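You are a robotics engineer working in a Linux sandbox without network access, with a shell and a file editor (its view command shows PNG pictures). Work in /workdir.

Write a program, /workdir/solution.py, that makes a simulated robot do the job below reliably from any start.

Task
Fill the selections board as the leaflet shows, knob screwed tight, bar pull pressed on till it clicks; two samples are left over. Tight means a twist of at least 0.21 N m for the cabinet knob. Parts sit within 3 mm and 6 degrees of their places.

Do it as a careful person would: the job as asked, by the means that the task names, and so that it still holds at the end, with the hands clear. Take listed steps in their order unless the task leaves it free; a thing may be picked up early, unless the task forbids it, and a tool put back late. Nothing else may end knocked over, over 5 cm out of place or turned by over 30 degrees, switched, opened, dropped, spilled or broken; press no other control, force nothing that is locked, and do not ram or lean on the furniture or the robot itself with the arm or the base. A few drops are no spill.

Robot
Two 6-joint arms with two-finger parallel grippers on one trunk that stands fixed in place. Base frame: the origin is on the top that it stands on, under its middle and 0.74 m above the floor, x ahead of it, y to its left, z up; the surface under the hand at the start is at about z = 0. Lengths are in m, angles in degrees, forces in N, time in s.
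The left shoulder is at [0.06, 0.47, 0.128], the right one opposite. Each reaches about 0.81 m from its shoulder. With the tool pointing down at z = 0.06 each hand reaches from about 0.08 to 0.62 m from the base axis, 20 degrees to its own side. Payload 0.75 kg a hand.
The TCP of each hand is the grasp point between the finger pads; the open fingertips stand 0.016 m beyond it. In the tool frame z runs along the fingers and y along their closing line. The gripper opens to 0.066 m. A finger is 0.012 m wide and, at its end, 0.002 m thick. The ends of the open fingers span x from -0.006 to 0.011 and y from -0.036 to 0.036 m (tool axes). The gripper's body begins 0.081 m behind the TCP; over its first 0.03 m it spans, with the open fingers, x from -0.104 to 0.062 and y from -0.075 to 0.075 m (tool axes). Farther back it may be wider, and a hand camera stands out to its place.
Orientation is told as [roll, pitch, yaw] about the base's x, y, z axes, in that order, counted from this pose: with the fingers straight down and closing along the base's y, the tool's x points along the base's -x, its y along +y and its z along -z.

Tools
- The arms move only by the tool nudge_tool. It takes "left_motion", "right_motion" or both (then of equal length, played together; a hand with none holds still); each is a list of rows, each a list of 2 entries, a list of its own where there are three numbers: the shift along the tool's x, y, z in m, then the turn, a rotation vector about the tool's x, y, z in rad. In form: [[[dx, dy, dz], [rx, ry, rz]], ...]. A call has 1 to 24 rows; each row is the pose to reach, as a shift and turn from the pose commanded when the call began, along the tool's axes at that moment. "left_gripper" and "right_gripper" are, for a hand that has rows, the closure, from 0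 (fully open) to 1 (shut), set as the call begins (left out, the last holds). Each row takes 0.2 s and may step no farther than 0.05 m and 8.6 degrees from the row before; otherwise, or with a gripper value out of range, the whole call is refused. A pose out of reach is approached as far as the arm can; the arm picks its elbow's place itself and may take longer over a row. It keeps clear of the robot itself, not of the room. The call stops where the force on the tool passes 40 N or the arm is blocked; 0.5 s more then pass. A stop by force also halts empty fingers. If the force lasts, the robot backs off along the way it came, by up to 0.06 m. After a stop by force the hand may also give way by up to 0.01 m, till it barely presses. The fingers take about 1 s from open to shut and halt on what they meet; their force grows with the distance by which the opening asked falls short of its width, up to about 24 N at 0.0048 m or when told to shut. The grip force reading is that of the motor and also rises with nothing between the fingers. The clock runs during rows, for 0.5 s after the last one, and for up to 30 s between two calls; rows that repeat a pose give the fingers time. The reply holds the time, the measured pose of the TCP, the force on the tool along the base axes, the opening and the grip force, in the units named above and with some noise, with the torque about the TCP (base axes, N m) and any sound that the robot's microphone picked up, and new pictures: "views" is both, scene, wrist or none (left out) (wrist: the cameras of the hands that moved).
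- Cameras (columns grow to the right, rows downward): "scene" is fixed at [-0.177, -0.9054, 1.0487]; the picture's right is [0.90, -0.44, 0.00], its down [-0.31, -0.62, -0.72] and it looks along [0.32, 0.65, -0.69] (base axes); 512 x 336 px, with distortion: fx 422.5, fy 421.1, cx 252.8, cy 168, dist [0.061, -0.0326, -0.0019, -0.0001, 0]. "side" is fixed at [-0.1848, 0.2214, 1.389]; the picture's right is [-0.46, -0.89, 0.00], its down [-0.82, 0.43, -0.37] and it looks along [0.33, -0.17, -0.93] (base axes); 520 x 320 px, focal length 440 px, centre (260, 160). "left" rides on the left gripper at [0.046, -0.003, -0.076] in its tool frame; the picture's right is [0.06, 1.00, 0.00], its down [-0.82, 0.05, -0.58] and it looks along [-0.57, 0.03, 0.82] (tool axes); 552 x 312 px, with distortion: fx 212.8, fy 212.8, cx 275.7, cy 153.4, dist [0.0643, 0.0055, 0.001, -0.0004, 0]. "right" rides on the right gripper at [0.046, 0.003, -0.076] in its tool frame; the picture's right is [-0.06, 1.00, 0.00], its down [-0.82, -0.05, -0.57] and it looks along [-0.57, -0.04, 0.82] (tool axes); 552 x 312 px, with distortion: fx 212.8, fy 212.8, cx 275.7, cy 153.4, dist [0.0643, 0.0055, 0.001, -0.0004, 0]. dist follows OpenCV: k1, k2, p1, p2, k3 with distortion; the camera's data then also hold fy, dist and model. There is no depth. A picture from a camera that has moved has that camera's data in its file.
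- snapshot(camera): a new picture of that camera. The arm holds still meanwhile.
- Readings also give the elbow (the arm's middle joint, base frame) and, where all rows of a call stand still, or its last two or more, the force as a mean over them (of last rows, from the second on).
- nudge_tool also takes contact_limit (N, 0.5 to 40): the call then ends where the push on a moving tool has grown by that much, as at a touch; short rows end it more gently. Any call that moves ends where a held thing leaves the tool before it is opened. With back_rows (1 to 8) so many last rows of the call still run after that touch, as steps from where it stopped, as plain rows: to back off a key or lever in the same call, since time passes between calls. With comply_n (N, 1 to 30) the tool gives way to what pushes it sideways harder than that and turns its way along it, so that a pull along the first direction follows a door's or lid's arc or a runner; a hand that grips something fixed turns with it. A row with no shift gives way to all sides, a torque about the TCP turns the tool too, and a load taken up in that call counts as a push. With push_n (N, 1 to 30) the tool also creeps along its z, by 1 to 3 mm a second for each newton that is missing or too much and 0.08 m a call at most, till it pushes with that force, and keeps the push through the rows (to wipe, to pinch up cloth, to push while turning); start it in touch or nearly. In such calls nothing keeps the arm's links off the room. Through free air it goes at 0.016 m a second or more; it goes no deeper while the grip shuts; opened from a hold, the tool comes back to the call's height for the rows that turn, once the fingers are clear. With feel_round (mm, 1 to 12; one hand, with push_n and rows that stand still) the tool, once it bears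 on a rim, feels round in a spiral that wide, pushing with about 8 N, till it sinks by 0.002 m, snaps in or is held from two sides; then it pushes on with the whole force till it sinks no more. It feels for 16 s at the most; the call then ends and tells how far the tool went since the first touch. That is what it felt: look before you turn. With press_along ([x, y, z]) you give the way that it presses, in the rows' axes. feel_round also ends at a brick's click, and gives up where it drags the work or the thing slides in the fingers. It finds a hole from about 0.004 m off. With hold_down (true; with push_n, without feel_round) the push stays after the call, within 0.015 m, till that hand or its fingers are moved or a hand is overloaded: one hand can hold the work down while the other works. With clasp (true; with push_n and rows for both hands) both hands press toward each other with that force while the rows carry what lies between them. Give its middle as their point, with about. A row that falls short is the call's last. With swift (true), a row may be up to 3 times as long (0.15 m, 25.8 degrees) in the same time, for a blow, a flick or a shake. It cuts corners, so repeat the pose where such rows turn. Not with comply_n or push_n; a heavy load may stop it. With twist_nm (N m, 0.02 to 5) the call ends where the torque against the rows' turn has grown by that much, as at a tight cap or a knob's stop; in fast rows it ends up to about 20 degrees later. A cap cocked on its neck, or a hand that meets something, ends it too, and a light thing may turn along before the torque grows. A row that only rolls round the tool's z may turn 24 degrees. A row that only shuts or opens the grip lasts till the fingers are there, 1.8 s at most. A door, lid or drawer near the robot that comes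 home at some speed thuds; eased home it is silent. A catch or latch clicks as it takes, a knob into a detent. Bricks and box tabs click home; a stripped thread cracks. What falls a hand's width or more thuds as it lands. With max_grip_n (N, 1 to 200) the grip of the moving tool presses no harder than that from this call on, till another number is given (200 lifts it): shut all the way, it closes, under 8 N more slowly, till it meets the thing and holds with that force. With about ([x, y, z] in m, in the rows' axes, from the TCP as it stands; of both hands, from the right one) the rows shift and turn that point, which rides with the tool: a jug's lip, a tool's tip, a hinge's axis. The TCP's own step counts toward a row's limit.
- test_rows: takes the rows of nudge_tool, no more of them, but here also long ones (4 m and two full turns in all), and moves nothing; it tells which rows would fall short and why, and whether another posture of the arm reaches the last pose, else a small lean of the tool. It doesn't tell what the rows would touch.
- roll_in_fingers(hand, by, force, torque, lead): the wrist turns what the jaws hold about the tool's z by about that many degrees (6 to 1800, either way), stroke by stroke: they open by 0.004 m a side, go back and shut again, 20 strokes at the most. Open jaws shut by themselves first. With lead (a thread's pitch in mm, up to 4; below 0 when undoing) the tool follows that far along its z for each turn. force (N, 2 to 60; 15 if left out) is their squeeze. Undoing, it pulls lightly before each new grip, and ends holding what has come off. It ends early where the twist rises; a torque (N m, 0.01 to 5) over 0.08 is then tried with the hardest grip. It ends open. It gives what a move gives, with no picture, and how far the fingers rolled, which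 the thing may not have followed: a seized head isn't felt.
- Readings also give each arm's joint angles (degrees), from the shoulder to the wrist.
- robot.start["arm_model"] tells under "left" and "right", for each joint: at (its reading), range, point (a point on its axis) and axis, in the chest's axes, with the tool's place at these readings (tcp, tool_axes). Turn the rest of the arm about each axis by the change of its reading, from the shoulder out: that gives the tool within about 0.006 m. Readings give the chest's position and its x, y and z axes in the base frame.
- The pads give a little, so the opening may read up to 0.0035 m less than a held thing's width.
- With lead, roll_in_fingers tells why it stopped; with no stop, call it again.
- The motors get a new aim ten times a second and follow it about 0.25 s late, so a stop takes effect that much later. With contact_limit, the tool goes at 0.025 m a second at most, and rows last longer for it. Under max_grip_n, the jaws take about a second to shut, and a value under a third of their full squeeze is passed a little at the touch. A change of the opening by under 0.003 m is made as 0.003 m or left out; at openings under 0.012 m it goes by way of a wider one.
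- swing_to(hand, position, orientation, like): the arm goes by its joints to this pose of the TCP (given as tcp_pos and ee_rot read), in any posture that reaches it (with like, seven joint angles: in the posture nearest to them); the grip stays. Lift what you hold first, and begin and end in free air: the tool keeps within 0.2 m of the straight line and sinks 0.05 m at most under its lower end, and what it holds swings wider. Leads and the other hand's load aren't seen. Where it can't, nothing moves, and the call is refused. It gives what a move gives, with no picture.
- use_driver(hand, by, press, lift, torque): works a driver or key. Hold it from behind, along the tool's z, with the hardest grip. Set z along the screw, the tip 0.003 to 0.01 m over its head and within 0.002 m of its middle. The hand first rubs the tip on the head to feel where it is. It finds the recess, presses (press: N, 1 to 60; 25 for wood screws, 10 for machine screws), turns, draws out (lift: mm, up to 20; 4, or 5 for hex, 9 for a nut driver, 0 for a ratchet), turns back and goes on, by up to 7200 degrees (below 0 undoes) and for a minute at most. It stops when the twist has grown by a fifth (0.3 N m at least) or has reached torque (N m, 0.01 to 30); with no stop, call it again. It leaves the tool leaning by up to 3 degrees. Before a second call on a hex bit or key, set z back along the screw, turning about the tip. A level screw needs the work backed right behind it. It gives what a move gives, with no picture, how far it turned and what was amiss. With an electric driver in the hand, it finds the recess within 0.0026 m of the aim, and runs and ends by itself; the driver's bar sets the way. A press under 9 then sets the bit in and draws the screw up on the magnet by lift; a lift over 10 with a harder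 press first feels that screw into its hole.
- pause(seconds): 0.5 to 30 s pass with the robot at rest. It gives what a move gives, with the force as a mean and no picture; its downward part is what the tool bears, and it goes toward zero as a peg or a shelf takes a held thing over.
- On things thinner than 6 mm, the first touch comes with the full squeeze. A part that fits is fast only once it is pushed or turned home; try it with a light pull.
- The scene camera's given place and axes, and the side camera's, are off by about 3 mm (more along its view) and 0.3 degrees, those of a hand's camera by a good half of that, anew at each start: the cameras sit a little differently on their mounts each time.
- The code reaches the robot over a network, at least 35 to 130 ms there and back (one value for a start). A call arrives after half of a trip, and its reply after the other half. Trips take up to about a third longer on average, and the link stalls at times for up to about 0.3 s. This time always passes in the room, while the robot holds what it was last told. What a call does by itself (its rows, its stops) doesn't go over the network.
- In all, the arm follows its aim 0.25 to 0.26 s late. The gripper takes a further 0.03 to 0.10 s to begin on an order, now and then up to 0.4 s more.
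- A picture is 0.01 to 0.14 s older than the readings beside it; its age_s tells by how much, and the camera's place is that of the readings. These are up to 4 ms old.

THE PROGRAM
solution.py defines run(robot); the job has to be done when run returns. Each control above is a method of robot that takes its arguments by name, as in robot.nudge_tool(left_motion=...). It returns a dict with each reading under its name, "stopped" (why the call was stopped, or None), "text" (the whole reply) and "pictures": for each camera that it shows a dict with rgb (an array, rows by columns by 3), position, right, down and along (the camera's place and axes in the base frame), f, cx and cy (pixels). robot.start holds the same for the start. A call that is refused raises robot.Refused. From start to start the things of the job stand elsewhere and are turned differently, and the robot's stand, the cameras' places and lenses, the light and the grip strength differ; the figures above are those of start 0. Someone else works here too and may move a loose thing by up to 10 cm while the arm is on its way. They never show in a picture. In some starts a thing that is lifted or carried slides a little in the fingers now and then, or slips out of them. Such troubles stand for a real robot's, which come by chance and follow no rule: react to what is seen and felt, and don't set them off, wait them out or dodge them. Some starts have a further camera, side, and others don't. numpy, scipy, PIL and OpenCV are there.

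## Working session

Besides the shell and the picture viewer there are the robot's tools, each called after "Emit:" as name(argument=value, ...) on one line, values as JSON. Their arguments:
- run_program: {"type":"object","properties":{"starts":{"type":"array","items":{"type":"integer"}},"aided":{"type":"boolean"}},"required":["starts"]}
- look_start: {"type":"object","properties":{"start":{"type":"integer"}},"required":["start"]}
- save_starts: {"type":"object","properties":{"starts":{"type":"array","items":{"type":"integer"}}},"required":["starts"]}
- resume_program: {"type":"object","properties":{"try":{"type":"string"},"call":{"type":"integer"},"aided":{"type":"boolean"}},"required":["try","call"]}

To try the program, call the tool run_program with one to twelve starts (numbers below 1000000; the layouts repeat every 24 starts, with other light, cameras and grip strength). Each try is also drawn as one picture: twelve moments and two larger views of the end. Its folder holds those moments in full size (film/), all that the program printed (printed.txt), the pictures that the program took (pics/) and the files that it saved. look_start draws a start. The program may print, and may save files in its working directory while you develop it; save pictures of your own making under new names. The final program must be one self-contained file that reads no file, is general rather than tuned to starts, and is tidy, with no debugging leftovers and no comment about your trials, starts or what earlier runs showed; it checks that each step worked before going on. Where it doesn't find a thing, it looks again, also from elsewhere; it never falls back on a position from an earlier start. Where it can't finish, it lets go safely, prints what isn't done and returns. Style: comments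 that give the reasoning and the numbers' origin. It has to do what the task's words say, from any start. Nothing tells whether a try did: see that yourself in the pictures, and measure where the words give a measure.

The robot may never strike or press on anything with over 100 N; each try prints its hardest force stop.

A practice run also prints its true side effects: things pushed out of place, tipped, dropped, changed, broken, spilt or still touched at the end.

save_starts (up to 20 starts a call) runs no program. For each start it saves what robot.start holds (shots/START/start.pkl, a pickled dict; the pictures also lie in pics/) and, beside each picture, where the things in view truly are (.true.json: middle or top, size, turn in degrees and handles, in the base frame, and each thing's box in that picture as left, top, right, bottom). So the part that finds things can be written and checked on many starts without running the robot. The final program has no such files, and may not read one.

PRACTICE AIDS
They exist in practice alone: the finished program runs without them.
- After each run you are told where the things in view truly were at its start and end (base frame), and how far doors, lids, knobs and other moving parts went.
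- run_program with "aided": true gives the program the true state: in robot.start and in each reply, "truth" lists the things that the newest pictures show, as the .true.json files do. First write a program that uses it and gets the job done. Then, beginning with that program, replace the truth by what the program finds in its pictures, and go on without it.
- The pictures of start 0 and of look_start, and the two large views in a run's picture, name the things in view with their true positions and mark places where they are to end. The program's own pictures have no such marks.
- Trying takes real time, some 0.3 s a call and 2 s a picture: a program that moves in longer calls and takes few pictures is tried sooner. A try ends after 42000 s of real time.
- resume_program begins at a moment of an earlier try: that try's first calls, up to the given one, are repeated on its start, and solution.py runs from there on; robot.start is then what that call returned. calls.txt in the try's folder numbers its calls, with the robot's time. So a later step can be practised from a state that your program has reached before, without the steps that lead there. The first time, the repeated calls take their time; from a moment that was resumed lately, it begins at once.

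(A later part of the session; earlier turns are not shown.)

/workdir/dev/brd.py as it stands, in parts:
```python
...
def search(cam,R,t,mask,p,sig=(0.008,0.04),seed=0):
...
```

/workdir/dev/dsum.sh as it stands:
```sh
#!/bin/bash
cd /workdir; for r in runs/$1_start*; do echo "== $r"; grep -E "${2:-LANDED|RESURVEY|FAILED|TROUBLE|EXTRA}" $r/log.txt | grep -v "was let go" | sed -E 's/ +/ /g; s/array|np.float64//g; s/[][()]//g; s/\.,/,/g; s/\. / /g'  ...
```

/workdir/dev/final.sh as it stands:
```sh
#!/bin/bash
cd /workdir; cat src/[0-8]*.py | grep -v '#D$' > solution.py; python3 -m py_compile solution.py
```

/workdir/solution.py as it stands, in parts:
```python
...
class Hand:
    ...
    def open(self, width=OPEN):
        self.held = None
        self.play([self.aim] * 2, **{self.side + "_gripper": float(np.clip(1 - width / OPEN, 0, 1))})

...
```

Emit:
run_program(starts=[201,202,206], aided=true)

```text
start 201: the program ran to its end; ended at 4616 s after 2930 calls; force stops 0; side effects: none; picture: runs/052_start201/film.png
truly, at the start (base frame, m): oak flooring sample middle [0.369, 0.455, 0.01], turned 129.0 degrees; walnut flooring sample middle [0.333, 0.211, 0.01], turned -92.0 degrees; marble counter sample middle [0.061, 0.151, 0.01], turned -129.0 degrees; granite counter sample middle [0.195, 0.261, 0.01], turned -113.0 degrees; teal hexagon tile middle [0.397, -0.425, 0.009], turned -139.0 degrees; orange hexagon tile middle [0.196, -0.238, 0.009], turned -1.0 degrees; green paint puck middle [0.32, -0.371, 0.009], turned 51.0 degrees; blue paint puck middle [0.062, -0.338, 0.009], turned 66.0 degrees; yellow paint puck middle [0.407, 0.049, 0.009], turned -93.0 degrees; knob backplate middle [0.419, -0.309, 0.005], turned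 -159.0 degrees; cabinet knob middle [0.232, -0.46, 0.015], turned -30.0 degrees; bar pull middle [0.024, -0.219, 0.007], turned -142.0 degrees; selections board middle [0.255, -0.01, 0.023], turned -90.0 degrees; ash flooring sample middle [0.31, 0.3, 0.01], turned -90.0 degrees; pink paint puck middle [0.172, -0.31, 0.009], turned -90.0 degrees; selections leaflet middle [0.565, 0.032, 0.133], turned -93.0 degrees
truly, at the end (base frame, m): oak flooring sample middle [0.295, 0.125, 0.022], turned 90.0 degrees; walnut flooring sample middle [0.295, 0.058, 0.022], turned 90.0 degrees; marble counter sample middle [0.327, -0.01, 0.022], turned -180.0 degrees; granite counter sample middle [0.263, -0.01, 0.022], turned 0.0 degrees; teal hexagon tile middle [0.187, 0.126, 0.021], turned 30.0 degrees; orange hexagon tile middle [0.187, 0.058, 0.021], turned -90.0 degrees; green paint puck middle [0.187, -0.021, 0.021], turned 39.0 degrees; blue paint puck middle [0.187, -0.081, 0.021], turned 31.0 degrees; yellow paint puck middle [0.187, -0.142, 0.021], turned -153.0 degrees; knob backplate middle [0.295, -0.105, 0.03], turned -137.0 degrees; cabinet knob middle [0.295, -0.105, 0.05], turned 114.0 degrees; bar pull middle [0.295, -0.156, 0.047], turned -90.0 degrees; ash flooring sample middle [0.31, 0.3, 0.01], turned -90.0 degrees
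oak: the oak was let go
walnut: the walnut was let go
marble: the marble has slipped out of the fingers
granite: the granite was let go
teal: the teal was let go
orange: the orange was let go
green: the green was let go
blue: the blue was let go
yellow: the yellow was let go
backplate: the backplate was let go
backplate: the backplate was let go
knob: the knob was let go
knob: the knob was let go
knob: the knob was let go
knob: a pose is out of the right arm's reach
knob: the fingers do not get down round the knob
knob: a pose is out of the right arm's reach
knob: the fingers do not get down round the knob
pull: the pull was let go
The board is filled.
calls 2930 t 4615.7

start 202: the program ran to its end; ended at 4177 s after 2620 calls; force stops 0; side effects: none; picture: runs/052_start202/film.png
truly, at the start (base frame, m): oak flooring sample middle [0.504, 0.311, 0.01], turned -104.0 degrees; walnut flooring sample middle [0.381, 0.221, 0.01], turned -108.0 degrees; marble counter sample middle [0.206, 0.385, 0.01], turned 80.0 degrees; granite counter sample middle [0.25, 0.241, 0.01], turned 87.0 degrees; teal hexagon tile middle [0.249, -0.515, 0.009], turned -114.0 degrees; orange hexagon tile middle [0.526, -0.409, 0.009], turned 95.0 degrees; green paint puck middle [0.179, -0.369, 0.009], turned 167.0 degrees; blue paint puck middle [0.335, -0.238, 0.009], turned 12.0 degrees; yellow paint puck middle [0.37, -0.481, 0.009], turned 62.0 degrees; knob backplate middle [0.541, -0.288, 0.005], turned 141.0 degrees; cabinet knob middle [0.213, -0.244, 0.015], turned 126.0 degrees; bar pull middle [0.398, -0.332, 0.007], turned -178.0 degrees; selections board middle [0.305, -0.01, 0.023], turned -90.0 degrees; ash flooring sample middle [0.36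, 0.3, 0.01], turned -90.0 degrees; pink paint puck middle [0.222, -0.31, 0.009], turned -90.0 degrees; selections leaflet middle [0.604, 0.018, 0.133], turned -93.0 degrees
truly, at the end (base frame, m): oak flooring sample middle [0.343, 0.123, 0.022], turned -89.0 degrees; walnut flooring sample middle [0.343, 0.056, 0.022], turned -89.0 degrees; marble counter sample middle [0.376, -0.011, 0.022], turned -180.0 degrees; granite counter sample middle [0.312, -0.011, 0.022], turned -180.0 degrees; teal hexagon tile middle [0.235, 0.123, 0.021], turned -90.0 degrees; orange hexagon tile middle [0.236, 0.056, 0.021], turned -29.0 degrees; green paint puck middle [0.236, -0.024, 0.021], turned 125.0 degrees; blue paint puck middle [0.237, -0.084, 0.021], turned 42.0 degrees; yellow paint puck middle [0.237, -0.144, 0.021], turned -170.0 degrees; knob backplate middle [0.345, -0.107, 0.03], turned 166.0 degrees; cabinet knob middle [0.345, -0.106, 0.05], turned 65.0 degrees; bar pull middle [0.345, -0.157, 0.047], turned -90.0 degrees; ash flooring sample middle [0.359, 0.304, 0.01], turned -87.0 degrees; pink paint puck middle [0.222, -0.31, 0.009], turned -90.0 degrees; selections board middle [0.304, -0.012, 0.023], turned -90.0 degrees
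oak: the oak was let go
walnut: the walnut was let go
marble: the marble was let go
granite: the granite was let go
teal: the teal was let go
orange: the orange was let go
green: the green was let go
blue: the blue was let go
yellow: the yellow was let go
backplate: the backplate was let go
backplate: the backplate was let go
knob: the knob was let go
knob: the knob was let go
knob: the knob was let go
pull: the pull was let go
The board is filled.
calls 2620 t 4176.6

start 206: the program ran to its end; ended at 3951 s after 2460 calls; force stops 0; side effects: none; picture: runs/052_start206/film.png
truly, at the start (base frame, m): oak flooring sample middle [0.279, 0.446, 0.01], turned -7.0 degrees; walnut flooring sample middle [0.355, 0.224, 0.01], turned -84.0 degrees; marble counter sample middle [0.067, 0.21, 0.01], turned 160.0 degrees; granite counter sample middle [0.208, 0.226, 0.01], turned 122.0 degrees; teal hexagon tile middle [0.111, -0.154, 0.009], turned -149.0 degrees; orange hexagon tile middle [0.297, -0.253, 0.009], turned 108.0 degrees; green paint puck middle [0.334, -0.319, 0.009], turned -1.0 degrees; blue paint puck middle [0.219, -0.243, 0.009], turned -145.0 degrees; yellow paint puck middle [0.112, -0.335, 0.009], turned 95.0 degrees; knob backplate middle [0.024, -0.092, 0.005], turned 145.0 degrees; cabinet knob middle [0.25, -0.495, 0.015], turned 157.0 degrees; bar pull middle [0.438, -0.265, 0.007], turned -39.0 degrees; selections board middle [0.305, -0.01, 0.023], turned -90.0 degrees; ash flooring sample middle [0.36, 0.3, 0.01], turned -90.0 degrees; pink paint puck middle [0.222, -0.31, 0.009], turned -90.0 degrees; selections leaflet middle [0.608, -0.019, 0.133], turned -91.0 degrees
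truly, at the end (base frame, m): oak flooring sample middle [0.345, 0.126, 0.022], turned 90.0 degrees; walnut flooring sample middle [0.345, 0.058, 0.022], turned -90.0 degrees; marble counter sample middle [0.377, -0.01, 0.022], turned 90.0 degrees; granite counter sample middle [0.313, -0.01, 0.022], turned 179.0 degrees; teal hexagon tile middle [0.237, 0.125, 0.021], turned -150.0 degrees; orange hexagon tile middle [0.237, 0.059, 0.021], turned 90.0 degrees; green paint puck middle [0.237, -0.022, 0.021], turned -26.0 degrees; blue paint puck middle [0.237, -0.081, 0.021], turned -132.0 degrees; yellow paint puck middle [0.236, -0.142, 0.021], turned 112.0 degrees; knob backplate middle [0.346, -0.105, 0.03], turned -17.0 degrees; cabinet knob middle [0.345, -0.105, 0.05], turned -143.0 degrees; bar pull middle [0.345, -0.156, 0.047], turned 90.0 degrees; ash flooring sample middle [0.36, 0.3, 0.01], turned -90.0 degrees
oak: the oak was let go
walnut: the walnut was let go
marble: the marble was let go
granite: the granite was let go
teal: the teal was let go
orange: the orange was let go
green: the green was let go
blue: the blue was let go
yellow: the yellow was let go
backplate: the backplate was let go
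backplate: the backplate was let go
knob: the knob was let go
knob: the knob was let go
knob: the knob was let go
pull: the pull was let go
The board is filled.
calls 2460 t 3951.4
```

```bash
cd /workdir; dev/dsum.sh 052 "(LANDED|RESURVEY) knob|TROUBLE" 130 | head -14; n=$(grep -n "knob was let go" runs/052_start201/log.txt | tail -1 | cut -d: -f1); tail -n +$n runs/052_start201/log.txt | grep -E "plan knob|loose knob|take knob|TROUBLE|put knob|lead" | sed -E 's/ +/ /g; s/[][()]//g' | cut -c1-135 | head -64
```

```text
== runs/052_start201
376 TROUBLE the marble has slipped out of the fingers T-198 167 10 y-128.0 t0 
1745 LANDED knob T -34 -290 15 y67.0 t180 | seen  -35, -290, 14, 180, 1.29
1839 RESURVEY knob T 156 -275 13 y-150.0 t69 | seen  155, -275, 13, 69, 1.88
1950 LANDED knob T 142 -270 13 y163.0 t67 | seen  141, -270, 13, 67, 1.86
2064 LANDED knob T176 4 13 y-179.0 t67 | seen 176, 3, 13, 67, 1.73
2071 TROUBLE a pose is out of the right arm's reach T176 4 13 y-179.0 t67 
2149 RESURVEY knob T176 4 13 y-179.0 t67 | seen 176, 3, 13, 67, 1.75
2169 TROUBLE the fingers do not get down round the knob T176 4 13 y-179.0 t67 
2247 RESURVEY knob T176 4 13 y-179.0 t67 | seen 176, 3, 14, 68, 1.7
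2252 TROUBLE a pose is out of the right arm's reach T176 4 13 y-179.0 t67 
2330 RESURVEY knob T176 4 13 y-179.0 t67 | seen 176, 3, 13, 67, 1.69
2346 TROUBLE the fingers do not get down round the knob T185 -1 13 y-156.0 t69 
2424 RESURVEY knob T185 -1 13 y-156.0 t69 | seen 185, -1, 13, 70, 1.67
1988 TROUBLE the knob was let go T143. -11. 14. y69.0 t68 
2066 plan knob right 11.7 lean 12 70 open 50. 50. False  56. 55. 40. -15. 77. -17. 1. 35. 107. 62. 82. -142.
2070 lead  -2.7 -0.9 -19.7 -1.5 1.3 0.1  0.1 -2. 0.14 -0.03 -0.19 0.03
2071 loose knob  0. -0.3 -0.2 -0. 0. 0.3 1.45
2071 TROUBLE a pose is out of the right arm's reach T176. 4. 13. y-179.0 t67 
2151 plan knob right 12.1 lean -11 -1 open 50. 50. False  56. 52. 44. -14. 75. 162. 30. 18. 105. -6. 56. -88.
2157 lead -1.7 -0.2 -7. -0.6 0.3 0.1 -0.02 -1.89 -0.05 0.15 -0.15 -0.1 
2158 loose knob  0.1 0.2 -0.5 -0. 0. 0.1 1.75
2159 lead -1. -1.2 -3.3 -0.1 0.3 -0.3  0. -1.83 -0.53 0.07 0.06 -0.27
2160 lead  0. 0.5 2.3 0.1 0. -0.   0.01 -1.85 -0.3 0.02 -0.11 -0.25
2161 lead  1. 0.5 3.2 0.2 -0.2 0.2  0.02 -1.84 -0.11 0.03 -0.21 -0.15
2162 lead  1.1 1.5 15.4 1. -0.9 0.1  0. -1.3 -0.14 0.07 -0.25 -0.14
2163 loose knob -0.1 0.1 0.3 -0. 0. -0.2 1.73
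2164 lead  1.1 0.8 9.6 0.6 -0.5 0.   0.01 -1. -0.09 0.11 -0.32 -0.12
2165 loose knob -0.1 -0.1 -0. -0. 0. 0.1 1.75
2166 lead  0.3 0.7 3.6 0.3 -0.3 0.1 -0. -0.85 -0.15 0.11 -0.26 -0.1 
2167 loose knob  0.1 0. 0.1 -0. 0. -0.  1.73
2168 lead -0.1 1.1 5.4 0.2 -0.2 -0.  -0.04 -0.74 -0.01 0.13 -0.4 -0.12
2169 loose knob -0.1 -0. -0. -0. 0. 0.1 1.7
2169 take knob right -1.2 -0.9 5.1 0.3 -0.3 -0.2 8
2169 TROUBLE the fingers do not get down round the knob T176. 4. 13. y-179.0 t67 
2249 plan knob right 11.7 lean 12 70 open 50. 50. False  56. 55. 40. -15. 77. -17. 1. 35. 107. 62. 82. -142.
2252 TROUBLE a pose is out of the right arm's reach T176. 4. 13. y-179.0 t67 
2332 plan knob right 11.7 lean 16 70 open 50. 50. False  58. 53. 45. -19. 73. -13. 1. 35. 107. 62. 82. -142.
2336 lead  0. -1.4 -6.3 -0.5 0.4 0.1  0.15 -2. -0.24 0.01 -0.06 0.14
2337 loose knob -0.1 -0.3 -0.3 -0. 0. -0.2 1.5
2338 lead -0.7 -0.4 -0.5 0. 0.2 -0.   0.16 -1.9 -0.47 -0.08 0.02 0.13
2339 lead  1.3 3.5 17.6 1.3 -0.9 0.1  0.12 -1.31 -0.11 -0.08 -0.21 0.2 
2340 loose knob -0.1 0.2 0.4 -0. 0. -0.1 1.43
2341 lead -0.2 0.7 8.3 0.7 -0.6 0.   0.08 -0.84 -0.45 -0.02 -0. 0.11
2342 loose knob -0. -0.1 -0.4 -0. 0. -0.  1.44
2343 lead  0.5 1.9 5.3 0.5 -0.2 0.1  0.07 -0.74 -0.29 -0.06 -0.05 0.16
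2344 loose knob -0.2 0. 0.4 -0. -0. -0.2 1.39
2345 lead  1.5 0.6 5.6 0.1 -0.4 -0.2  0.07 -0.71 -0.01 0.03 -0.28 0.12
2346 loose knob  7.7 -2.1 -1.4 0. 0. -5.3 0.76
2346 take knob right  1.8 -4.5 8.5 -0.1 1.6 4.8 6
2346 TROUBLE the fingers do not get down round the knob T185. -1. 13. y-156.0 t69 
2429 plan knob left 16.1 lean -17 -1 open 50. 50. False  53. 47. 56. -7. 59. -67. 92. 9. 119. -1. 49. -115.
2434 lead  1. 2. -4. 0.3 0.2 0.1  0.07 -0.43 -0.36 0.04 -0.29 0.1 
2435 loose knob -0.2 0.1 -0.2 -0. 0. -0.4 1.81
2436 lead -1.8 0.2 -4.1 0.2 0.1 -0.1 -0.01 -0.46 -0.77 0.06 -0.01 0.07
2437 lead -0.5 -0.9 -0.1 -0.1 0. -0.  -0.05 -0.47 -0.76 0.03 0.04 0.04
2438 lead  1.1 -0.2 6.1 -0.6 -0.4 0.1 -0.01 -0.19 -0.89 0.01 0.16 0.03
2439 loose knob -0. 0. -0.1 -0. 0. -0.4 1.72
2440 lead  0.3 0.5 3.3 -0. -0. 0.1  0.01 -0.09 -0.86 0. 0.05 0.04
2441 loose knob -0.1 0.1 0.2 -0. 0. -0.1 1.71
2442 lead  0.4 -1.6 3. -0.3 -0.2 0.1 -0.02 -0.06 -0.74 0.02 0.02 -0.03
2443 loose knob -0. 0.1 -0.1 -0. 0. 0.1 1.68
2444 lead  1.4 -0.5 2.3 0. -0.1 -0.   0. -0.11 -0.48 0.04 -0.17 0.03
2445 loose knob  0.1 -0. -0.1 -0. 0. 0.  1.74
2445 take knob left -0.6 -2.3 1.7 0.1 -0.1 -0.1 7
2450 lead -0.8 -1.4 3.7 -0.6 -0. -0.1 -0.16 0.19 -0.11 0.1 -0.39 0.03
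2451 lead -0.3 -0.6 0.3 -0.1 0.1 0.1 -0.17 0.2 -0.08 0.05 -0.34 0.01
2452 put knob  0.6 -0.6 -0.6 -0.1 -0. -0.1
2459 plan knob right 7.2 lean -14 55 open 50. 50. False  87. 52. 45. 9. 75. 116. 5. 27. 109. 53. 71. -133.
2464 lead  0. -1.2 -3.6 -0.4 -0.3 -0.1  0.01 -1.99 -0.51 0.39 0.03 -0.19
2465 loose knob -0.7 -2.3 -1.1 -0. -0. -6.2 1.49
2466 lead  1.3 2.5 12.6 1.1 0.1 -0.2  0.11 -1.53 0.04 0.32 -0.33 -0.26
2467 lead 0.5 0.4 7.7 0.8 0. 0.   0.15 -1.09 -0.12 0.26 -0.24 -0.18
2468 lead -1.4 0.8 6.4 0.7 0.1 0.1  0.11 -0.83 -0.18 0.2 -0.18 -0.14
2469 lead -2.4 0.3 5.5 0.7 -0. 0.2  0.03 -0.54 -0.38 0.2 -0.05 -0.11
2470 loose knob -0.1 0.3 0.6 -0. -0. -0.7 1.34
2471 lead  0.4 1.2 2.2 0.3 -0.1 -0.1  0.03 -0.5 -0.31 0.22 -0.03 -0.17
2472 loose knob  0.1 0.1 -0.3 -0. -0. 0.  1.33
```

```bash
cd /workdir && dev/final.sh && cp solution.py tmp/clean_ctx13.py && rm -rf tmp/src_ctx13 && cp -r src tmp/src_ctx13 && md5sum solution.py && wc -l solution.py && grep -nE "#D|log\(|truth|DATA|open\(['\"]|pickle|start [0-9]|trial|earlier run" solution.py | grep -v "np.log(" ; awk 'length>110{print FILENAME": "FNR}' solution.py; python3 - <<'E'
import ast,re
s=open('/workdir/solution.py').read();t=ast.parse(s)
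names=[n.name for n in ast.walk(t) if isinstance(n,(ast.FunctionDef,ast.ClassDef))]+[x.id for n in t.body if isinstance(n,ast.Assign) for tg in n.targets for x in ast.walk(tg) if isinstance(x,ast.Name)]
print('used once:',[n for n in set(names) if len(re.findall(r'\b'+n+r'\b',s))<2])
attrs={n.attr for n in ast.walk(t) if isinstance(n,ast.Attribute) and isinstance(n.ctx,ast.Store)};loads={n.attr for n in ast.walk(t) if isinstance(n,ast.Attribute) and isinstance(n.ctx,ast.Load)}
print('attrs never read:',attrs-loads)
import builtins,symtable
top=symtable.symtable(s,'s','exec');defined={x.get_name() for x in top.get_symbols() if x.is_assigned() or x.is_imported() or x.is_namespace()}
def walk(tb):
    for x in tb.get_symbols():
        if x.is_global() and x.is_referenced() and x.get_name() not in defined and not hasattr(builtins,x.get_name()): print('undefined',x.get_name(),tb.get_name())
    for c in tb.get_children(): walk(c)
walk(top)
print('debug-only attrs read:',[a for a in('score','cost','candidates','last_room') if re.search(r'(part|hold|self|taking)\.'+a+r'\b',s)])
E
grep -n "\.cost" solution.py; sed -n '/def inspect/,/def find_board/p;/def take_stock/,/^def run/p' solution.py
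```

```text
ba41b4225939ff3caffe7affec4f6b52  solution.py
2348 solution.py
used once: ['__len__', '__getitem__']
attrs never read: set()
debug-only attrs read: ['cost']
1523:        self.cost, self.seats = cost, seats
1653:        return twins, costs + np.array([grasp.cost for _, grasp in ways])[:, None], openings
    def inspect(self, part, guess):
        """Look at a place from close by. Returns the part's pose there and a score up to 3."""
        at = part.middle(guess)
        # An arm works best about 0.4 m from its shoulder.
        for hand in sorted(self.hands, key=lambda hand: abs(np.linalg.norm(at - hand.shoulder) - 0.4)):
            views = []
            for tool in self.planner.outlooks(hand, at):
                self.make_way(hand)
                path = self.planner.route(hand, tool)
                if path is not None:
                    hand.move(path)
                    views.append(hand.look())
                    self.scene.hide_leaflet(views[-1])
            if len(views) > 1:
                found, score = fit_fallen(part, views, guess, self.scene.board)
                return found, 0 if self.scene.clashes(part, found) else score
        return guess, 1.3

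    def seek(self, part):
        """Find a part that may have fallen: first on the table, then its attitude from close by."""
        best = None, 1.2
        for guess in self.survey(part)[:3]:
            best = max(best, self.inspect(part, guess), key=lambda fit: fit[1])
            if best[1] > 2.1:  # the right part scores up to 2.8, and about 2.2 in a recess
                break
        part.pose = best[0]

    def find_board(self):
    def take_stock(self, part):
        """After a trouble, find out anew where things are."""
        self.let_go()
        self.find_board()
        if not part.seated:
            self.seek(part)
            # A part that has dropped right into its seat can stay there.
            seat = self.scene.board @ self.scene.seat(part)
            if part.pose is None or np.linalg.norm(part.middle(part.pose) - part.middle(seat)) > 2.5 * MM:
                return
        hold = self.planner.best_at_seat(part, grasps(part))
        self.make_way(hold.hand)
        hold.hand.open()
        self.travel(hold.hand, above(hold.tool, 50 * MM))
        # A knob or pull that is yet to be made fast stands 4 mm high, or anything less.
        part.seated |= self.sight_seated(hold.hand, part, 2 * MM * part.seated)

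    def fit(self, part):
        for attempt in range(10):
            try:
                if attempt:
                    self.take_stock(part)
                if not part.seated:
                    self.bring(part)
                self.make_fast(part)
                self.done.append(part.name)
                return
            except MISHAPS as trouble:
                print(f"{part.name}: {trouble}")
        raise Trouble(f"the {part.name} could not be fitted, and the later steps have to wait for it")


def run(robot):
```

```bash
cd /workdir && python3 - <<'E'
p='src/70_job.py';s=open(p).read()
for a,b in [("        return guess, 1.3\n","        return guess, 1.3  # no hand gets a close look, so the survey's match has to do\n"),
("        best = None, 1.2\n","        best = None, 1.2  # shadows and other parts score under 1\n"),
("        # A knob or pull that is yet to be made fast stands 4 mm high, or anything less.\n","        # A knob or pull that is on but not yet fast may stand up to 4 mm high.\n")]:
    assert a in s;s=s.replace(a,b)
open(p,'w').write(s)
E
dev/final.sh && cp solution.py tmp/clean_ctx13.py && rm -rf tmp/src_ctx13 && cp -r src tmp/src_ctx13 && md5sum solution.py; awk 'length>110{print FILENAME": "FNR}' solution.py; df -h /workdir | tail -1
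```

```text
eadb139f4e2720bcd5faeca59ac915e2  solution.py
/dev/vda        252G   12G   70G  15% /
```

Emit:
run_program(starts=[232,233,234,235,236,237,238,239])

```text
start 232: the program ran to its end; ended at 1441 s after 767 calls; force stops 0; side effects: none; picture: runs/053_start232/film.png
truly, at the start (base frame, m): oak flooring sample middle [0.517, 0.31, 0.01], turned 107.0 degrees; walnut flooring sample middle [0.383, 0.224, 0.01], turned -90.0 degrees; marble counter sample middle [0.096, 0.184, 0.01], turned 21.0 degrees; granite counter sample middle [0.186, 0.236, 0.01], turned -137.0 degrees; teal hexagon tile middle [0.299, -0.287, 0.009], turned 50.0 degrees; orange hexagon tile middle [0.49, -0.349, 0.009], turned -32.0 degrees; green paint puck middle [0.135, -0.078, 0.009], turned 101.0 degrees; blue paint puck middle [0.125, -0.239, 0.009], turned 48.0 degrees; yellow paint puck middle [0.33, -0.481, 0.009], turned -11.0 degrees; knob backplate middle [0.227, -0.426, 0.005], turned -10.0 degrees; cabinet knob middle [0.453, -0.149, 0.015], turned -176.0 degrees; bar pull middle [0.34, -0.357, 0.007], turned -86.0 degrees; selections board middle [0.305, -0.01, 0.023], turned -90.0 degrees; ash flooring sample middle [0.36, 0.3, 0.01], turned -90.0 degrees; selections leaflet middle [0.594, -0.042, 0.133], turned -88.0 degrees
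truly, at the end (base frame, m): oak flooring sample middle [0.345, 0.125, 0.022], turned 90.0 degrees; walnut flooring sample middle [0.345, 0.058, 0.022], turned -90.0 degrees; marble counter sample middle [0.377, -0.011, 0.022], turned 180.0 degrees; granite counter sample middle [0.313, -0.01, 0.022], turned -90.0 degrees; teal hexagon tile middle [0.237, 0.125, 0.021], turned -29.0 degrees; orange hexagon tile middle [0.237, 0.058, 0.021], turned -30.0 degrees; green paint puck middle [0.236, -0.022, 0.021], turned 41.0 degrees; blue paint puck middle [0.237, -0.082, 0.021], turned 17.0 degrees; yellow paint puck middle [0.236, -0.142, 0.021], turned 33.0 degrees; knob backplate middle [0.344, -0.106, 0.03], turned 76.0 degrees; cabinet knob middle [0.345, -0.105, 0.05], turned 143.0 degrees; bar pull middle [0.345, -0.156, 0.047], turned 90.0 degrees; ash flooring sample middle [0.36, 0.3, 0.01], turned -90.0 degrees; porch column middle [0.428, 0.795, 0.024], turned -90.0 degrees
The board is filled.

start 233: the program ran to its end; ended at 1638 s after 906 calls; force stops 0; side effects: none; picture: runs/053_start233/film.png
truly, at the start (base frame, m): oak flooring sample middle [0.448, 0.443, 0.01], turned 77.0 degrees; walnut flooring sample middle [0.41, 0.202, 0.01], turned -172.0 degrees; marble counter sample middle [0.213, 0.425, 0.01], turned -101.0 degrees; granite counter sample middle [0.272, 0.273, 0.01], turned 138.0 degrees; teal hexagon tile middle [0.334, -0.408, 0.009], turned -47.0 degrees; orange hexagon tile middle [0.085, -0.01, 0.009], turned 2.0 degrees; green paint puck middle [0.074, -0.174, 0.009], turned 5.0 degrees; blue paint puck middle [0.129, -0.343, 0.009], turned -47.0 degrees; yellow paint puck middle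 [0.427, -0.09, 0.009], turned 90.0 degrees; knob backplate middle [0.206, -0.199, 0.005], turned 163.0 degrees; cabinet knob middle [0.083, -0.277, 0.015], turned -55.0 degrees; bar pull middle [0.346, -0.253, 0.007], turned 122.0 degrees; selections board middle [0.255, 0.04, 0.023], turned -90.0 degrees; selections leaflet middle [0.568, 0.096, 0.133], turned -92.0 degrees; ash flooring sample middle [0.31, 0.35, 0.01], turned -90.0 degrees; pink paint puck middle [0.172, -0.26, 0.009], turned -90.0 degrees
truly, at the end (base frame, m): oak flooring sample middle [0.295, 0.175, 0.022], turned 90.0 degrees; walnut flooring sample middle [0.295, 0.108, 0.022], turned 90.0 degrees; marble counter sample middle [0.327, 0.041, 0.022], turned 180.0 degrees; granite counter sample middle [0.263, 0.04, 0.022], turned 180.0 degrees; teal hexagon tile middle [0.187, 0.175, 0.021], turned 150.0 degrees; orange hexagon tile middle [0.187, 0.108, 0.021], turned -150.0 degrees; green paint puck middle [0.187, 0.028, 0.021], turned -101.0 degrees; blue paint puck middle [0.187, -0.031, 0.021], turned -122.0 degrees; yellow paint puck middle [0.187, -0.091, 0.021], turned 36.0 degrees; knob backplate middle [0.295, -0.056, 0.03], turned -165.0 degrees; cabinet knob middle [0.295, -0.055, 0.049], turned 6.0 degrees; bar pull middle [0.295, -0.106, 0.047], turned -90.0 degrees; ash flooring sample middle [0.31, 0.35, 0.01], turned -90.0 degrees; pink paint puck middle [0.172, -0.26, 0.009], turned -90.0 degrees; selections leaflet middle [0.568, 0.096, 0.133], turned -92.0 degrees
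teal: the teal has slipped out of the fingers
The board is filled.

start 234: the program ran to its end; ended at 1631 s after 853 calls; force stops 0; side effects: none; picture: runs/053_start234/film.png
truly, at the start (base frame, m): oak flooring sample middle [0.374, 0.464, 0.01], turned -14.0 degrees; walnut flooring sample middle [0.289, 0.282, 0.01], turned -93.0 degrees; marble counter sample middle [0.035, 0.277, 0.01], turned -70.0 degrees; granite counter sample middle [0.072, 0.16, 0.01], turned -12.0 degrees; teal hexagon tile middle [0.44, -0.249, 0.009], turned -100.0 degrees; orange hexagon tile middle [0.18, -0.405, 0.009], turned -94.0 degrees; green paint puck middle [0.333, -0.24, 0.009], turned 58.0 degrees; blue paint puck middle [0.099, -0.224, 0.009], turned -99.0 degrees; yellow paint puck middle [0.254, -0.374, 0.009], turned -48.0 degrees; knob backplate middle [0.085, -0.343, 0.005], turned 40.0 degrees; cabinet knob middle [0.023, -0.199, 0.015], turned -71.0 degrees; bar pull middle [0.399, -0.352, 0.007], turned -166.0 degrees; selections leaflet middle [0.511, 0.077, 0.133], turned -95.0 degrees; selections board middle [0.255, 0.04, 0.023], turned -90.0 degrees; ash flooring sample middle [0.31, 0.35, 0.01], turned -90.0 degrees; pink paint puck middle [0.172, -0.26, 0.009], turned -90.0 degrees
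truly, at the end (base frame, m): oak flooring sample middle [0.295, 0.175, 0.022], turned -90.0 degrees; walnut flooring sample middle [0.295, 0.108, 0.022], turned 90.0 degrees; marble counter sample middle [0.327, 0.04, 0.022], turned -90.0 degrees; granite counter sample middle [0.263, 0.04, 0.022], turned 0.0 degrees; teal hexagon tile middle [0.187, 0.175, 0.021], turned 150.0 degrees; orange hexagon tile middle [0.187, 0.109, 0.021], turned 90.0 degrees; green paint puck middle [0.187, 0.029, 0.021], turned 147.0 degrees; blue paint puck middle [0.187, -0.031, 0.021], turned -130.0 degrees; yellow paint puck middle [0.187, -0.091, 0.021], turned 56.0 degrees; knob backplate middle [0.295, -0.054, 0.03], turned 89.0 degrees; cabinet knob middle [0.295, -0.055, 0.05], turned -18.0 degrees; bar pull middle [0.295, -0.106, 0.047], turned -90.0 degrees; ash flooring sample middle [0.31, 0.35, 0.01], turned -90.0 degrees; pink paint puck middle [0.172, -0.26, 0.009], turned -90.0 degrees; selections leaflet middle [0.511, 0.077, 0.133], turned -95.0 degrees
The board is filled.

start 235: the program ran to its end; ended at 1396 s after 744 calls; force stops 0; side effects: none; picture: runs/053_start235/film.png
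truly, at the start (base frame, m): oak flooring sample middle [0.285, 0.41, 0.01], turned -63.0 degrees; walnut flooring sample middle [0.402, 0.232, 0.01], turned -84.0 degrees; marble counter sample middle [0.075, 0.137, 0.01], turned -18.0 degrees; granite counter sample middle [0.239, 0.208, 0.01], turned -7.0 degrees; teal hexagon tile middle [0.383, -0.458, 0.009], turned 115.0 degrees; orange hexagon tile middle [0.053, -0.108, 0.009], turned -155.0 degrees; green paint puck middle [0.424, -0.267, 0.009], turned 53.0 degrees; blue paint puck middle [0.313, -0.233, 0.009], turned -74.0 degrees; yellow paint puck middle [0.384, -0.353, 0.009], turned -99.0 degrees; knob backplate middle [0.45, -0.043, 0.005], turned -80.0 degrees; cabinet knob middle [0.218, -0.514, 0.015], turned -170.0 degrees; bar pull middle [0.306, -0.432, 0.007], turned -179.0 degrees; selections board middle [0.305, -0.01, 0.023], turned -90.0 degrees; ash flooring sample middle [0.36, 0.3, 0.01], turned -90.0 degrees; selections leaflet middle [0.602, -0.033, 0.133], turned -85.0 degrees; pink paint puck middle [0.222, -0.31, 0.009], turned -90.0 degrees
truly, at the end (base frame, m): oak flooring sample middle [0.345, 0.125, 0.022], turned -90.0 degrees; walnut flooring sample middle [0.345, 0.058, 0.022], turned -90.0 degrees; marble counter sample middle [0.377, -0.01, 0.022], turned 90.0 degrees; granite counter sample middle [0.313, -0.01, 0.022], turned 90.0 degrees; teal hexagon tile middle [0.237, 0.126, 0.021], turned -90.0 degrees; orange hexagon tile middle [0.237, 0.058, 0.021], turned 91.0 degrees; green paint puck middle [0.237, -0.022, 0.021], turned 38.0 degrees; blue paint puck middle [0.237, -0.082, 0.021], turned -89.0 degrees; yellow paint puck middle [0.237, -0.141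, 0.021], turned 21.0 degrees; knob backplate middle [0.345, -0.106, 0.03], turned -167.0 degrees; cabinet knob middle [0.345, -0.105, 0.05], turned -16.0 degrees; bar pull middle [0.345, -0.156, 0.047], turned -90.0 degrees; ash flooring sample middle [0.36, 0.3, 0.01], turned -90.0 degrees; pink paint puck middle [0.222, -0.31, 0.009], turned -90.0 degrees
The board is filled.

start 236: the program ran to its end; ended at 1468 s after 779 calls; force stops 0; side effects: none; picture: runs/053_start236/film.png
truly, at the start (base frame, m): oak flooring sample middle [0.267, 0.384, 0.01], turned -73.0 degrees; walnut flooring sample middle [0.401, 0.207, 0.01], turned -87.0 degrees; marble counter sample middle [0.258, 0.25, 0.01], turned -86.0 degrees; granite counter sample middle [0.031, 0.174, 0.01], turned 51.0 degrees; teal hexagon tile middle [0.07, -0.113, 0.009], turned -24.0 degrees; orange hexagon tile middle [0.049, -0.313, 0.009], turned 118.0 degrees; green paint puck middle [0.171, -0.238, 0.009], turned 89.0 degrees; blue paint puck middle [0.086, -0.21, 0.009], turned -71.0 degrees; yellow paint puck middle [0.452, -0.367, 0.009], turned 135.0 degrees; knob backplate middle [0.455, -0.12, 0.005], turned -27.0 degrees; cabinet knob middle [0.41, -0.282, 0.015], turned -158.0 degrees; bar pull middle [0.245, -0.434, 0.007], turned 101.0 degrees; selections board middle [0.305, -0.01, 0.023], turned -90.0 degrees; ash flooring sample middle [0.36, 0.3, 0.01], turned -90.0 degrees; selections leaflet middle [0.611, -0.095, 0.133], turned -94.0 degrees; pink paint puck middle [0.222, -0.31, 0.009], turned -90.0 degrees
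truly, at the end (base frame, m): oak flooring sample middle [0.345, 0.125, 0.022], turned -90.0 degrees; walnut flooring sample middle [0.345, 0.058, 0.022], turned 90.0 degrees; marble counter sample middle [0.376, -0.01, 0.022], turned 0.0 degrees; granite counter sample middle [0.312, -0.01, 0.022], turned 90.0 degrees; teal hexagon tile middle [0.237, 0.124, 0.021], turned 150.0 degrees; orange hexagon tile middle [0.237, 0.058, 0.021], turned -150.0 degrees; green paint puck middle [0.237, -0.022, 0.021], turned 179.0 degrees; blue paint puck middle [0.237, -0.082, 0.021], turned -26.0 degrees; yellow paint puck middle [0.237, -0.142, 0.021], turned -45.0 degrees; knob backplate middle [0.345, -0.106, 0.03], turned -118.0 degrees; cabinet knob middle [0.345, -0.105, 0.049], turned -21.0 degrees; bar pull middle [0.345, -0.156, 0.047], turned -90.0 degrees; ash flooring sample middle [0.36, 0.3, 0.01], turned -90.0 degrees; pink paint puck middle [0.222, -0.31, 0.009], turned -90.0 degrees
The board is filled.

start 237: the program ran to its end; ended at 1464 s after 770 calls; force stops 0; side effects: none; picture: runs/053_start237/film.png
truly, at the start (base frame, m): oak flooring sample middle [0.25, 0.425, 0.01], turned 83.0 degrees; walnut flooring sample middle [0.292, 0.259, 0.01], turned -86.0 degrees; marble counter sample middle [-0.018, 0.297, 0.01], turned -36.0 degrees; granite counter sample middle [0.138, 0.286, 0.01], turned -64.0 degrees; teal hexagon tile middle [0.271, -0.391, 0.009], turned 52.0 degrees; orange hexagon tile middle [0.163, -0.35, 0.009], turned 40.0 degrees; green paint puck middle [0.104, 0.045, 0.009], turned 173.0 degrees; blue paint puck middle [0.469, -0.281, 0.009], turned 127.0 degrees; yellow paint puck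 middle [0.413, -0.119, 0.009], turned 92.0 degrees; knob backplate middle [0.393, -0.192, 0.005], turned 110.0 degrees; cabinet knob middle [0.194, -0.186, 0.015], turned 110.0 degrees; bar pull middle [0.315, -0.275, 0.007], turned -64.0 degrees; selections board middle [0.255, 0.04, 0.023], turned -90.0 degrees; ash flooring sample middle [0.31, 0.35, 0.01], turned -90.0 degrees; selections leaflet middle [0.566, 0.098, 0.133], turned -88.0 degrees; pink paint puck middle [0.172, -0.26, 0.009], turned -90.0 degrees
truly, at the end (base frame, m): oak flooring sample middle [0.296, 0.175, 0.022], turned 90.0 degrees; walnut flooring sample middle [0.295, 0.108, 0.022], turned 90.0 degrees; marble counter sample middle [0.327, 0.04, 0.022], turned 0.0 degrees; granite counter sample middle [0.263, 0.04, 0.022], turned 0.0 degrees; teal hexagon tile middle [0.187, 0.175, 0.021], turned -150.0 degrees; orange hexagon tile middle [0.187, 0.108, 0.021], turned -149.0 degrees; green paint puck middle [0.187, 0.028, 0.021], turned 128.0 degrees; blue paint puck middle [0.187, -0.031, 0.021], turned 158.0 degrees; yellow paint puck middle [0.186, -0.092, 0.021], turned 61.0 degrees; knob backplate middle [0.295, -0.054, 0.03], turned 120.0 degrees; cabinet knob middle [0.295, -0.055, 0.05], turned -158.0 degrees; bar pull middle [0.295, -0.106, 0.047], turned -90.0 degrees; ash flooring sample middle [0.31, 0.35, 0.01], turned -90.0 degrees; pink paint puck middle [0.172, -0.26, 0.009], turned -90.0 degrees; selections leaflet middle [0.566, 0.098, 0.133], turned -88.0 degrees
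The board is filled.

start 238: the program ran to its end; ended at 463 s after 307 calls; force stops 0; side effects: none; picture: runs/053_start238/film.png
truly, at the start (base frame, m): oak flooring sample middle [0.491, 0.298, 0.01], turned 87.0 degrees; walnut flooring sample middle [0.436, 0.162, 0.01], turned -95.0 degrees; marble counter sample middle [0.176, 0.356, 0.01], turned -96.0 degrees; granite counter sample middle [0.138, 0.143, 0.01], turned -27.0 degrees; teal hexagon tile middle [0.473, -0.086, 0.009], turned -179.0 degrees; orange hexagon tile middle [0.187, -0.484, 0.009], turned -25.0 degrees; green paint puck middle [0.033, -0.336, 0.009], turned -162.0 degrees; blue paint puck middle [0.326, -0.539, 0.009], turned 149.0 degrees; yellow paint puck middle [0.331, -0.439, 0.009], turned -130.0 degrees; knob backplate middle [0.443, -0.332, 0.005], turned 144.0 degrees; cabinet knob middle [0.115, -0.274, 0.015], turned -133.0 degrees; bar pull middle [0.421, -0.461, 0.007], turned 170.0 degrees; ash flooring sample middle [0.36, 0.25, 0.01], turned -90.0 degrees; selections board middle [0.305, -0.06, 0.023], turned -90.0 degrees; selections leaflet middle [0.621, -0.024, 0.133], turned -90.0 degrees
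truly, at the end (base frame, m): oak flooring sample middle [0.345, 0.075, 0.022], turned 90.0 degrees; walnut flooring sample middle [0.345, 0.008, 0.022], turned -90.0 degrees; marble counter sample middle [0.377, -0.061, 0.022], turned 0.0 degrees; granite counter sample middle [0.315, -0.068, 0.028], turned 87.0 degrees; teal hexagon tile middle [0.473, -0.086, 0.009], turned -179.0 degrees; orange hexagon tile middle [0.187, -0.484, 0.009], turned -25.0 degrees; green paint puck middle [0.033, -0.336, 0.009], turned -162.0 degrees; blue paint puck middle [0.326, -0.539, 0.009], turned 149.0 degrees; yellow paint puck middle [0.331, -0.439, 0.009], turned -130.0 degrees; knob backplate middle [0.443, -0.332, 0.005], turned 144.0 degrees; cabinet knob middle [0.115, -0.274, 0.015], turned -133.0 degrees; bar pull middle [0.421, -0.461, 0.007], turned 170.0 degrees; selections board middle [0.305, -0.06, 0.023], turned -90.0 degrees; selections leaflet middle [0.621, -0.024, 0.133], turned -90.0 degrees; ash flooring sample middle [0.36, 0.25, 0.01], turned -90.0 degrees
granite: the granite has slipped out of the fingers
granite: the robot refused a call: NaN is not a number from -1000 to 1000
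granite: the robot refused a call: NaN is not a number from -1000 to 1000
granite: the robot refused a call: NaN is not a number from -1000 to 1000
granite: the robot refused a call: NaN is not a number from -1000 to 1000
granite: the robot refused a call: NaN is not a number from -1000 to 1000
granite: the robot refused a call: NaN is not a number from -1000 to 1000
granite: the robot refused a call: NaN is not a number from -1000 to 1000
granite: the robot refused a call: NaN is not a number from -1000 to 1000
granite: the robot refused a call: NaN is not a number from -1000 to 1000
Giving up: the granite could not be fitted, and the later steps have to wait for it
The hands are not clear: the robot refused a call: NaN is not a number from -1000 to 1000
Not done: granite, teal, orange, green, blue, yellow, backplate, knob, pull

start 239: the program ran to its end; ended at 1554 s after 827 calls; force stops 0; side effects: none; picture: runs/053_start239/film.png
truly, at the start (base frame, m): oak flooring sample middle [0.255, 0.405, 0.01], turned -103.0 degrees; walnut flooring sample middle [0.402, 0.228, 0.01], turned -79.0 degrees; marble counter sample middle [0.236, 0.309, 0.01], turned -85.0 degrees; granite counter sample middle [0.232, 0.244, 0.01], turned 2.0 degrees; teal hexagon tile middle [0.529, -0.331, 0.009], turned -74.0 degrees; orange hexagon tile middle [0.111, -0.079, 0.009], turned -154.0 degrees; green paint puck middle [0.016, -0.307, 0.009], turned 135.0 degrees; blue paint puck middle [0.183, -0.451, 0.009], turned 168.0 degrees; yellow paint puck middle [0.371, -0.237, 0.009], turned -87.0 degrees; knob backplate middle [0.336, -0.403, 0.005], turned 179.0 degrees; cabinet knob middle [0.163, -0.265, 0.015], turned -15.0 degrees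; bar pull middle [0.386, -0.324, 0.007], turned -118.0 degrees; selections board middle [0.305, -0.01, 0.023], turned -90.0 degrees; selections leaflet middle [0.585, -0.012, 0.133], turned -92.0 degrees; pink paint puck middle [0.222, -0.31, 0.009], turned -90.0 degrees; ash flooring sample middle [0.36, 0.3, 0.01], turned -90.0 degrees
truly, at the end (base frame, m): oak flooring sample middle [0.345, 0.125, 0.022], turned -90.0 degrees; walnut flooring sample middle [0.345, 0.058, 0.022], turned -90.0 degrees; marble counter sample middle [0.377, -0.01, 0.022], turned 90.0 degrees; granite counter sample middle [0.313, -0.01, 0.022], turned 90.0 degrees; teal hexagon tile middle [0.237, 0.125, 0.021], turned -150.0 degrees; orange hexagon tile middle [0.237, 0.058, 0.021], turned 150.0 degrees; green paint puck middle [0.237, -0.021, 0.021], turned 45.0 degrees; blue paint puck middle [0.237, -0.082, 0.021], turned -72.0 degrees; yellow paint puck middle [0.237, -0.141, 0.021], turned -12.0 degrees; knob backplate middle [0.345, -0.105, 0.03], turned -105.0 degrees; cabinet knob middle [0.345, -0.105, 0.05], turned 62.0 degrees; bar pull middle [0.345, -0.156, 0.047], turned 90.0 degrees; ash flooring sample middle [0.36, 0.3, 0.01], turned -90.0 degrees; pink paint puck middle [0.222, -0.31, 0.009], turned -90.0 degrees
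The board is filled.
```

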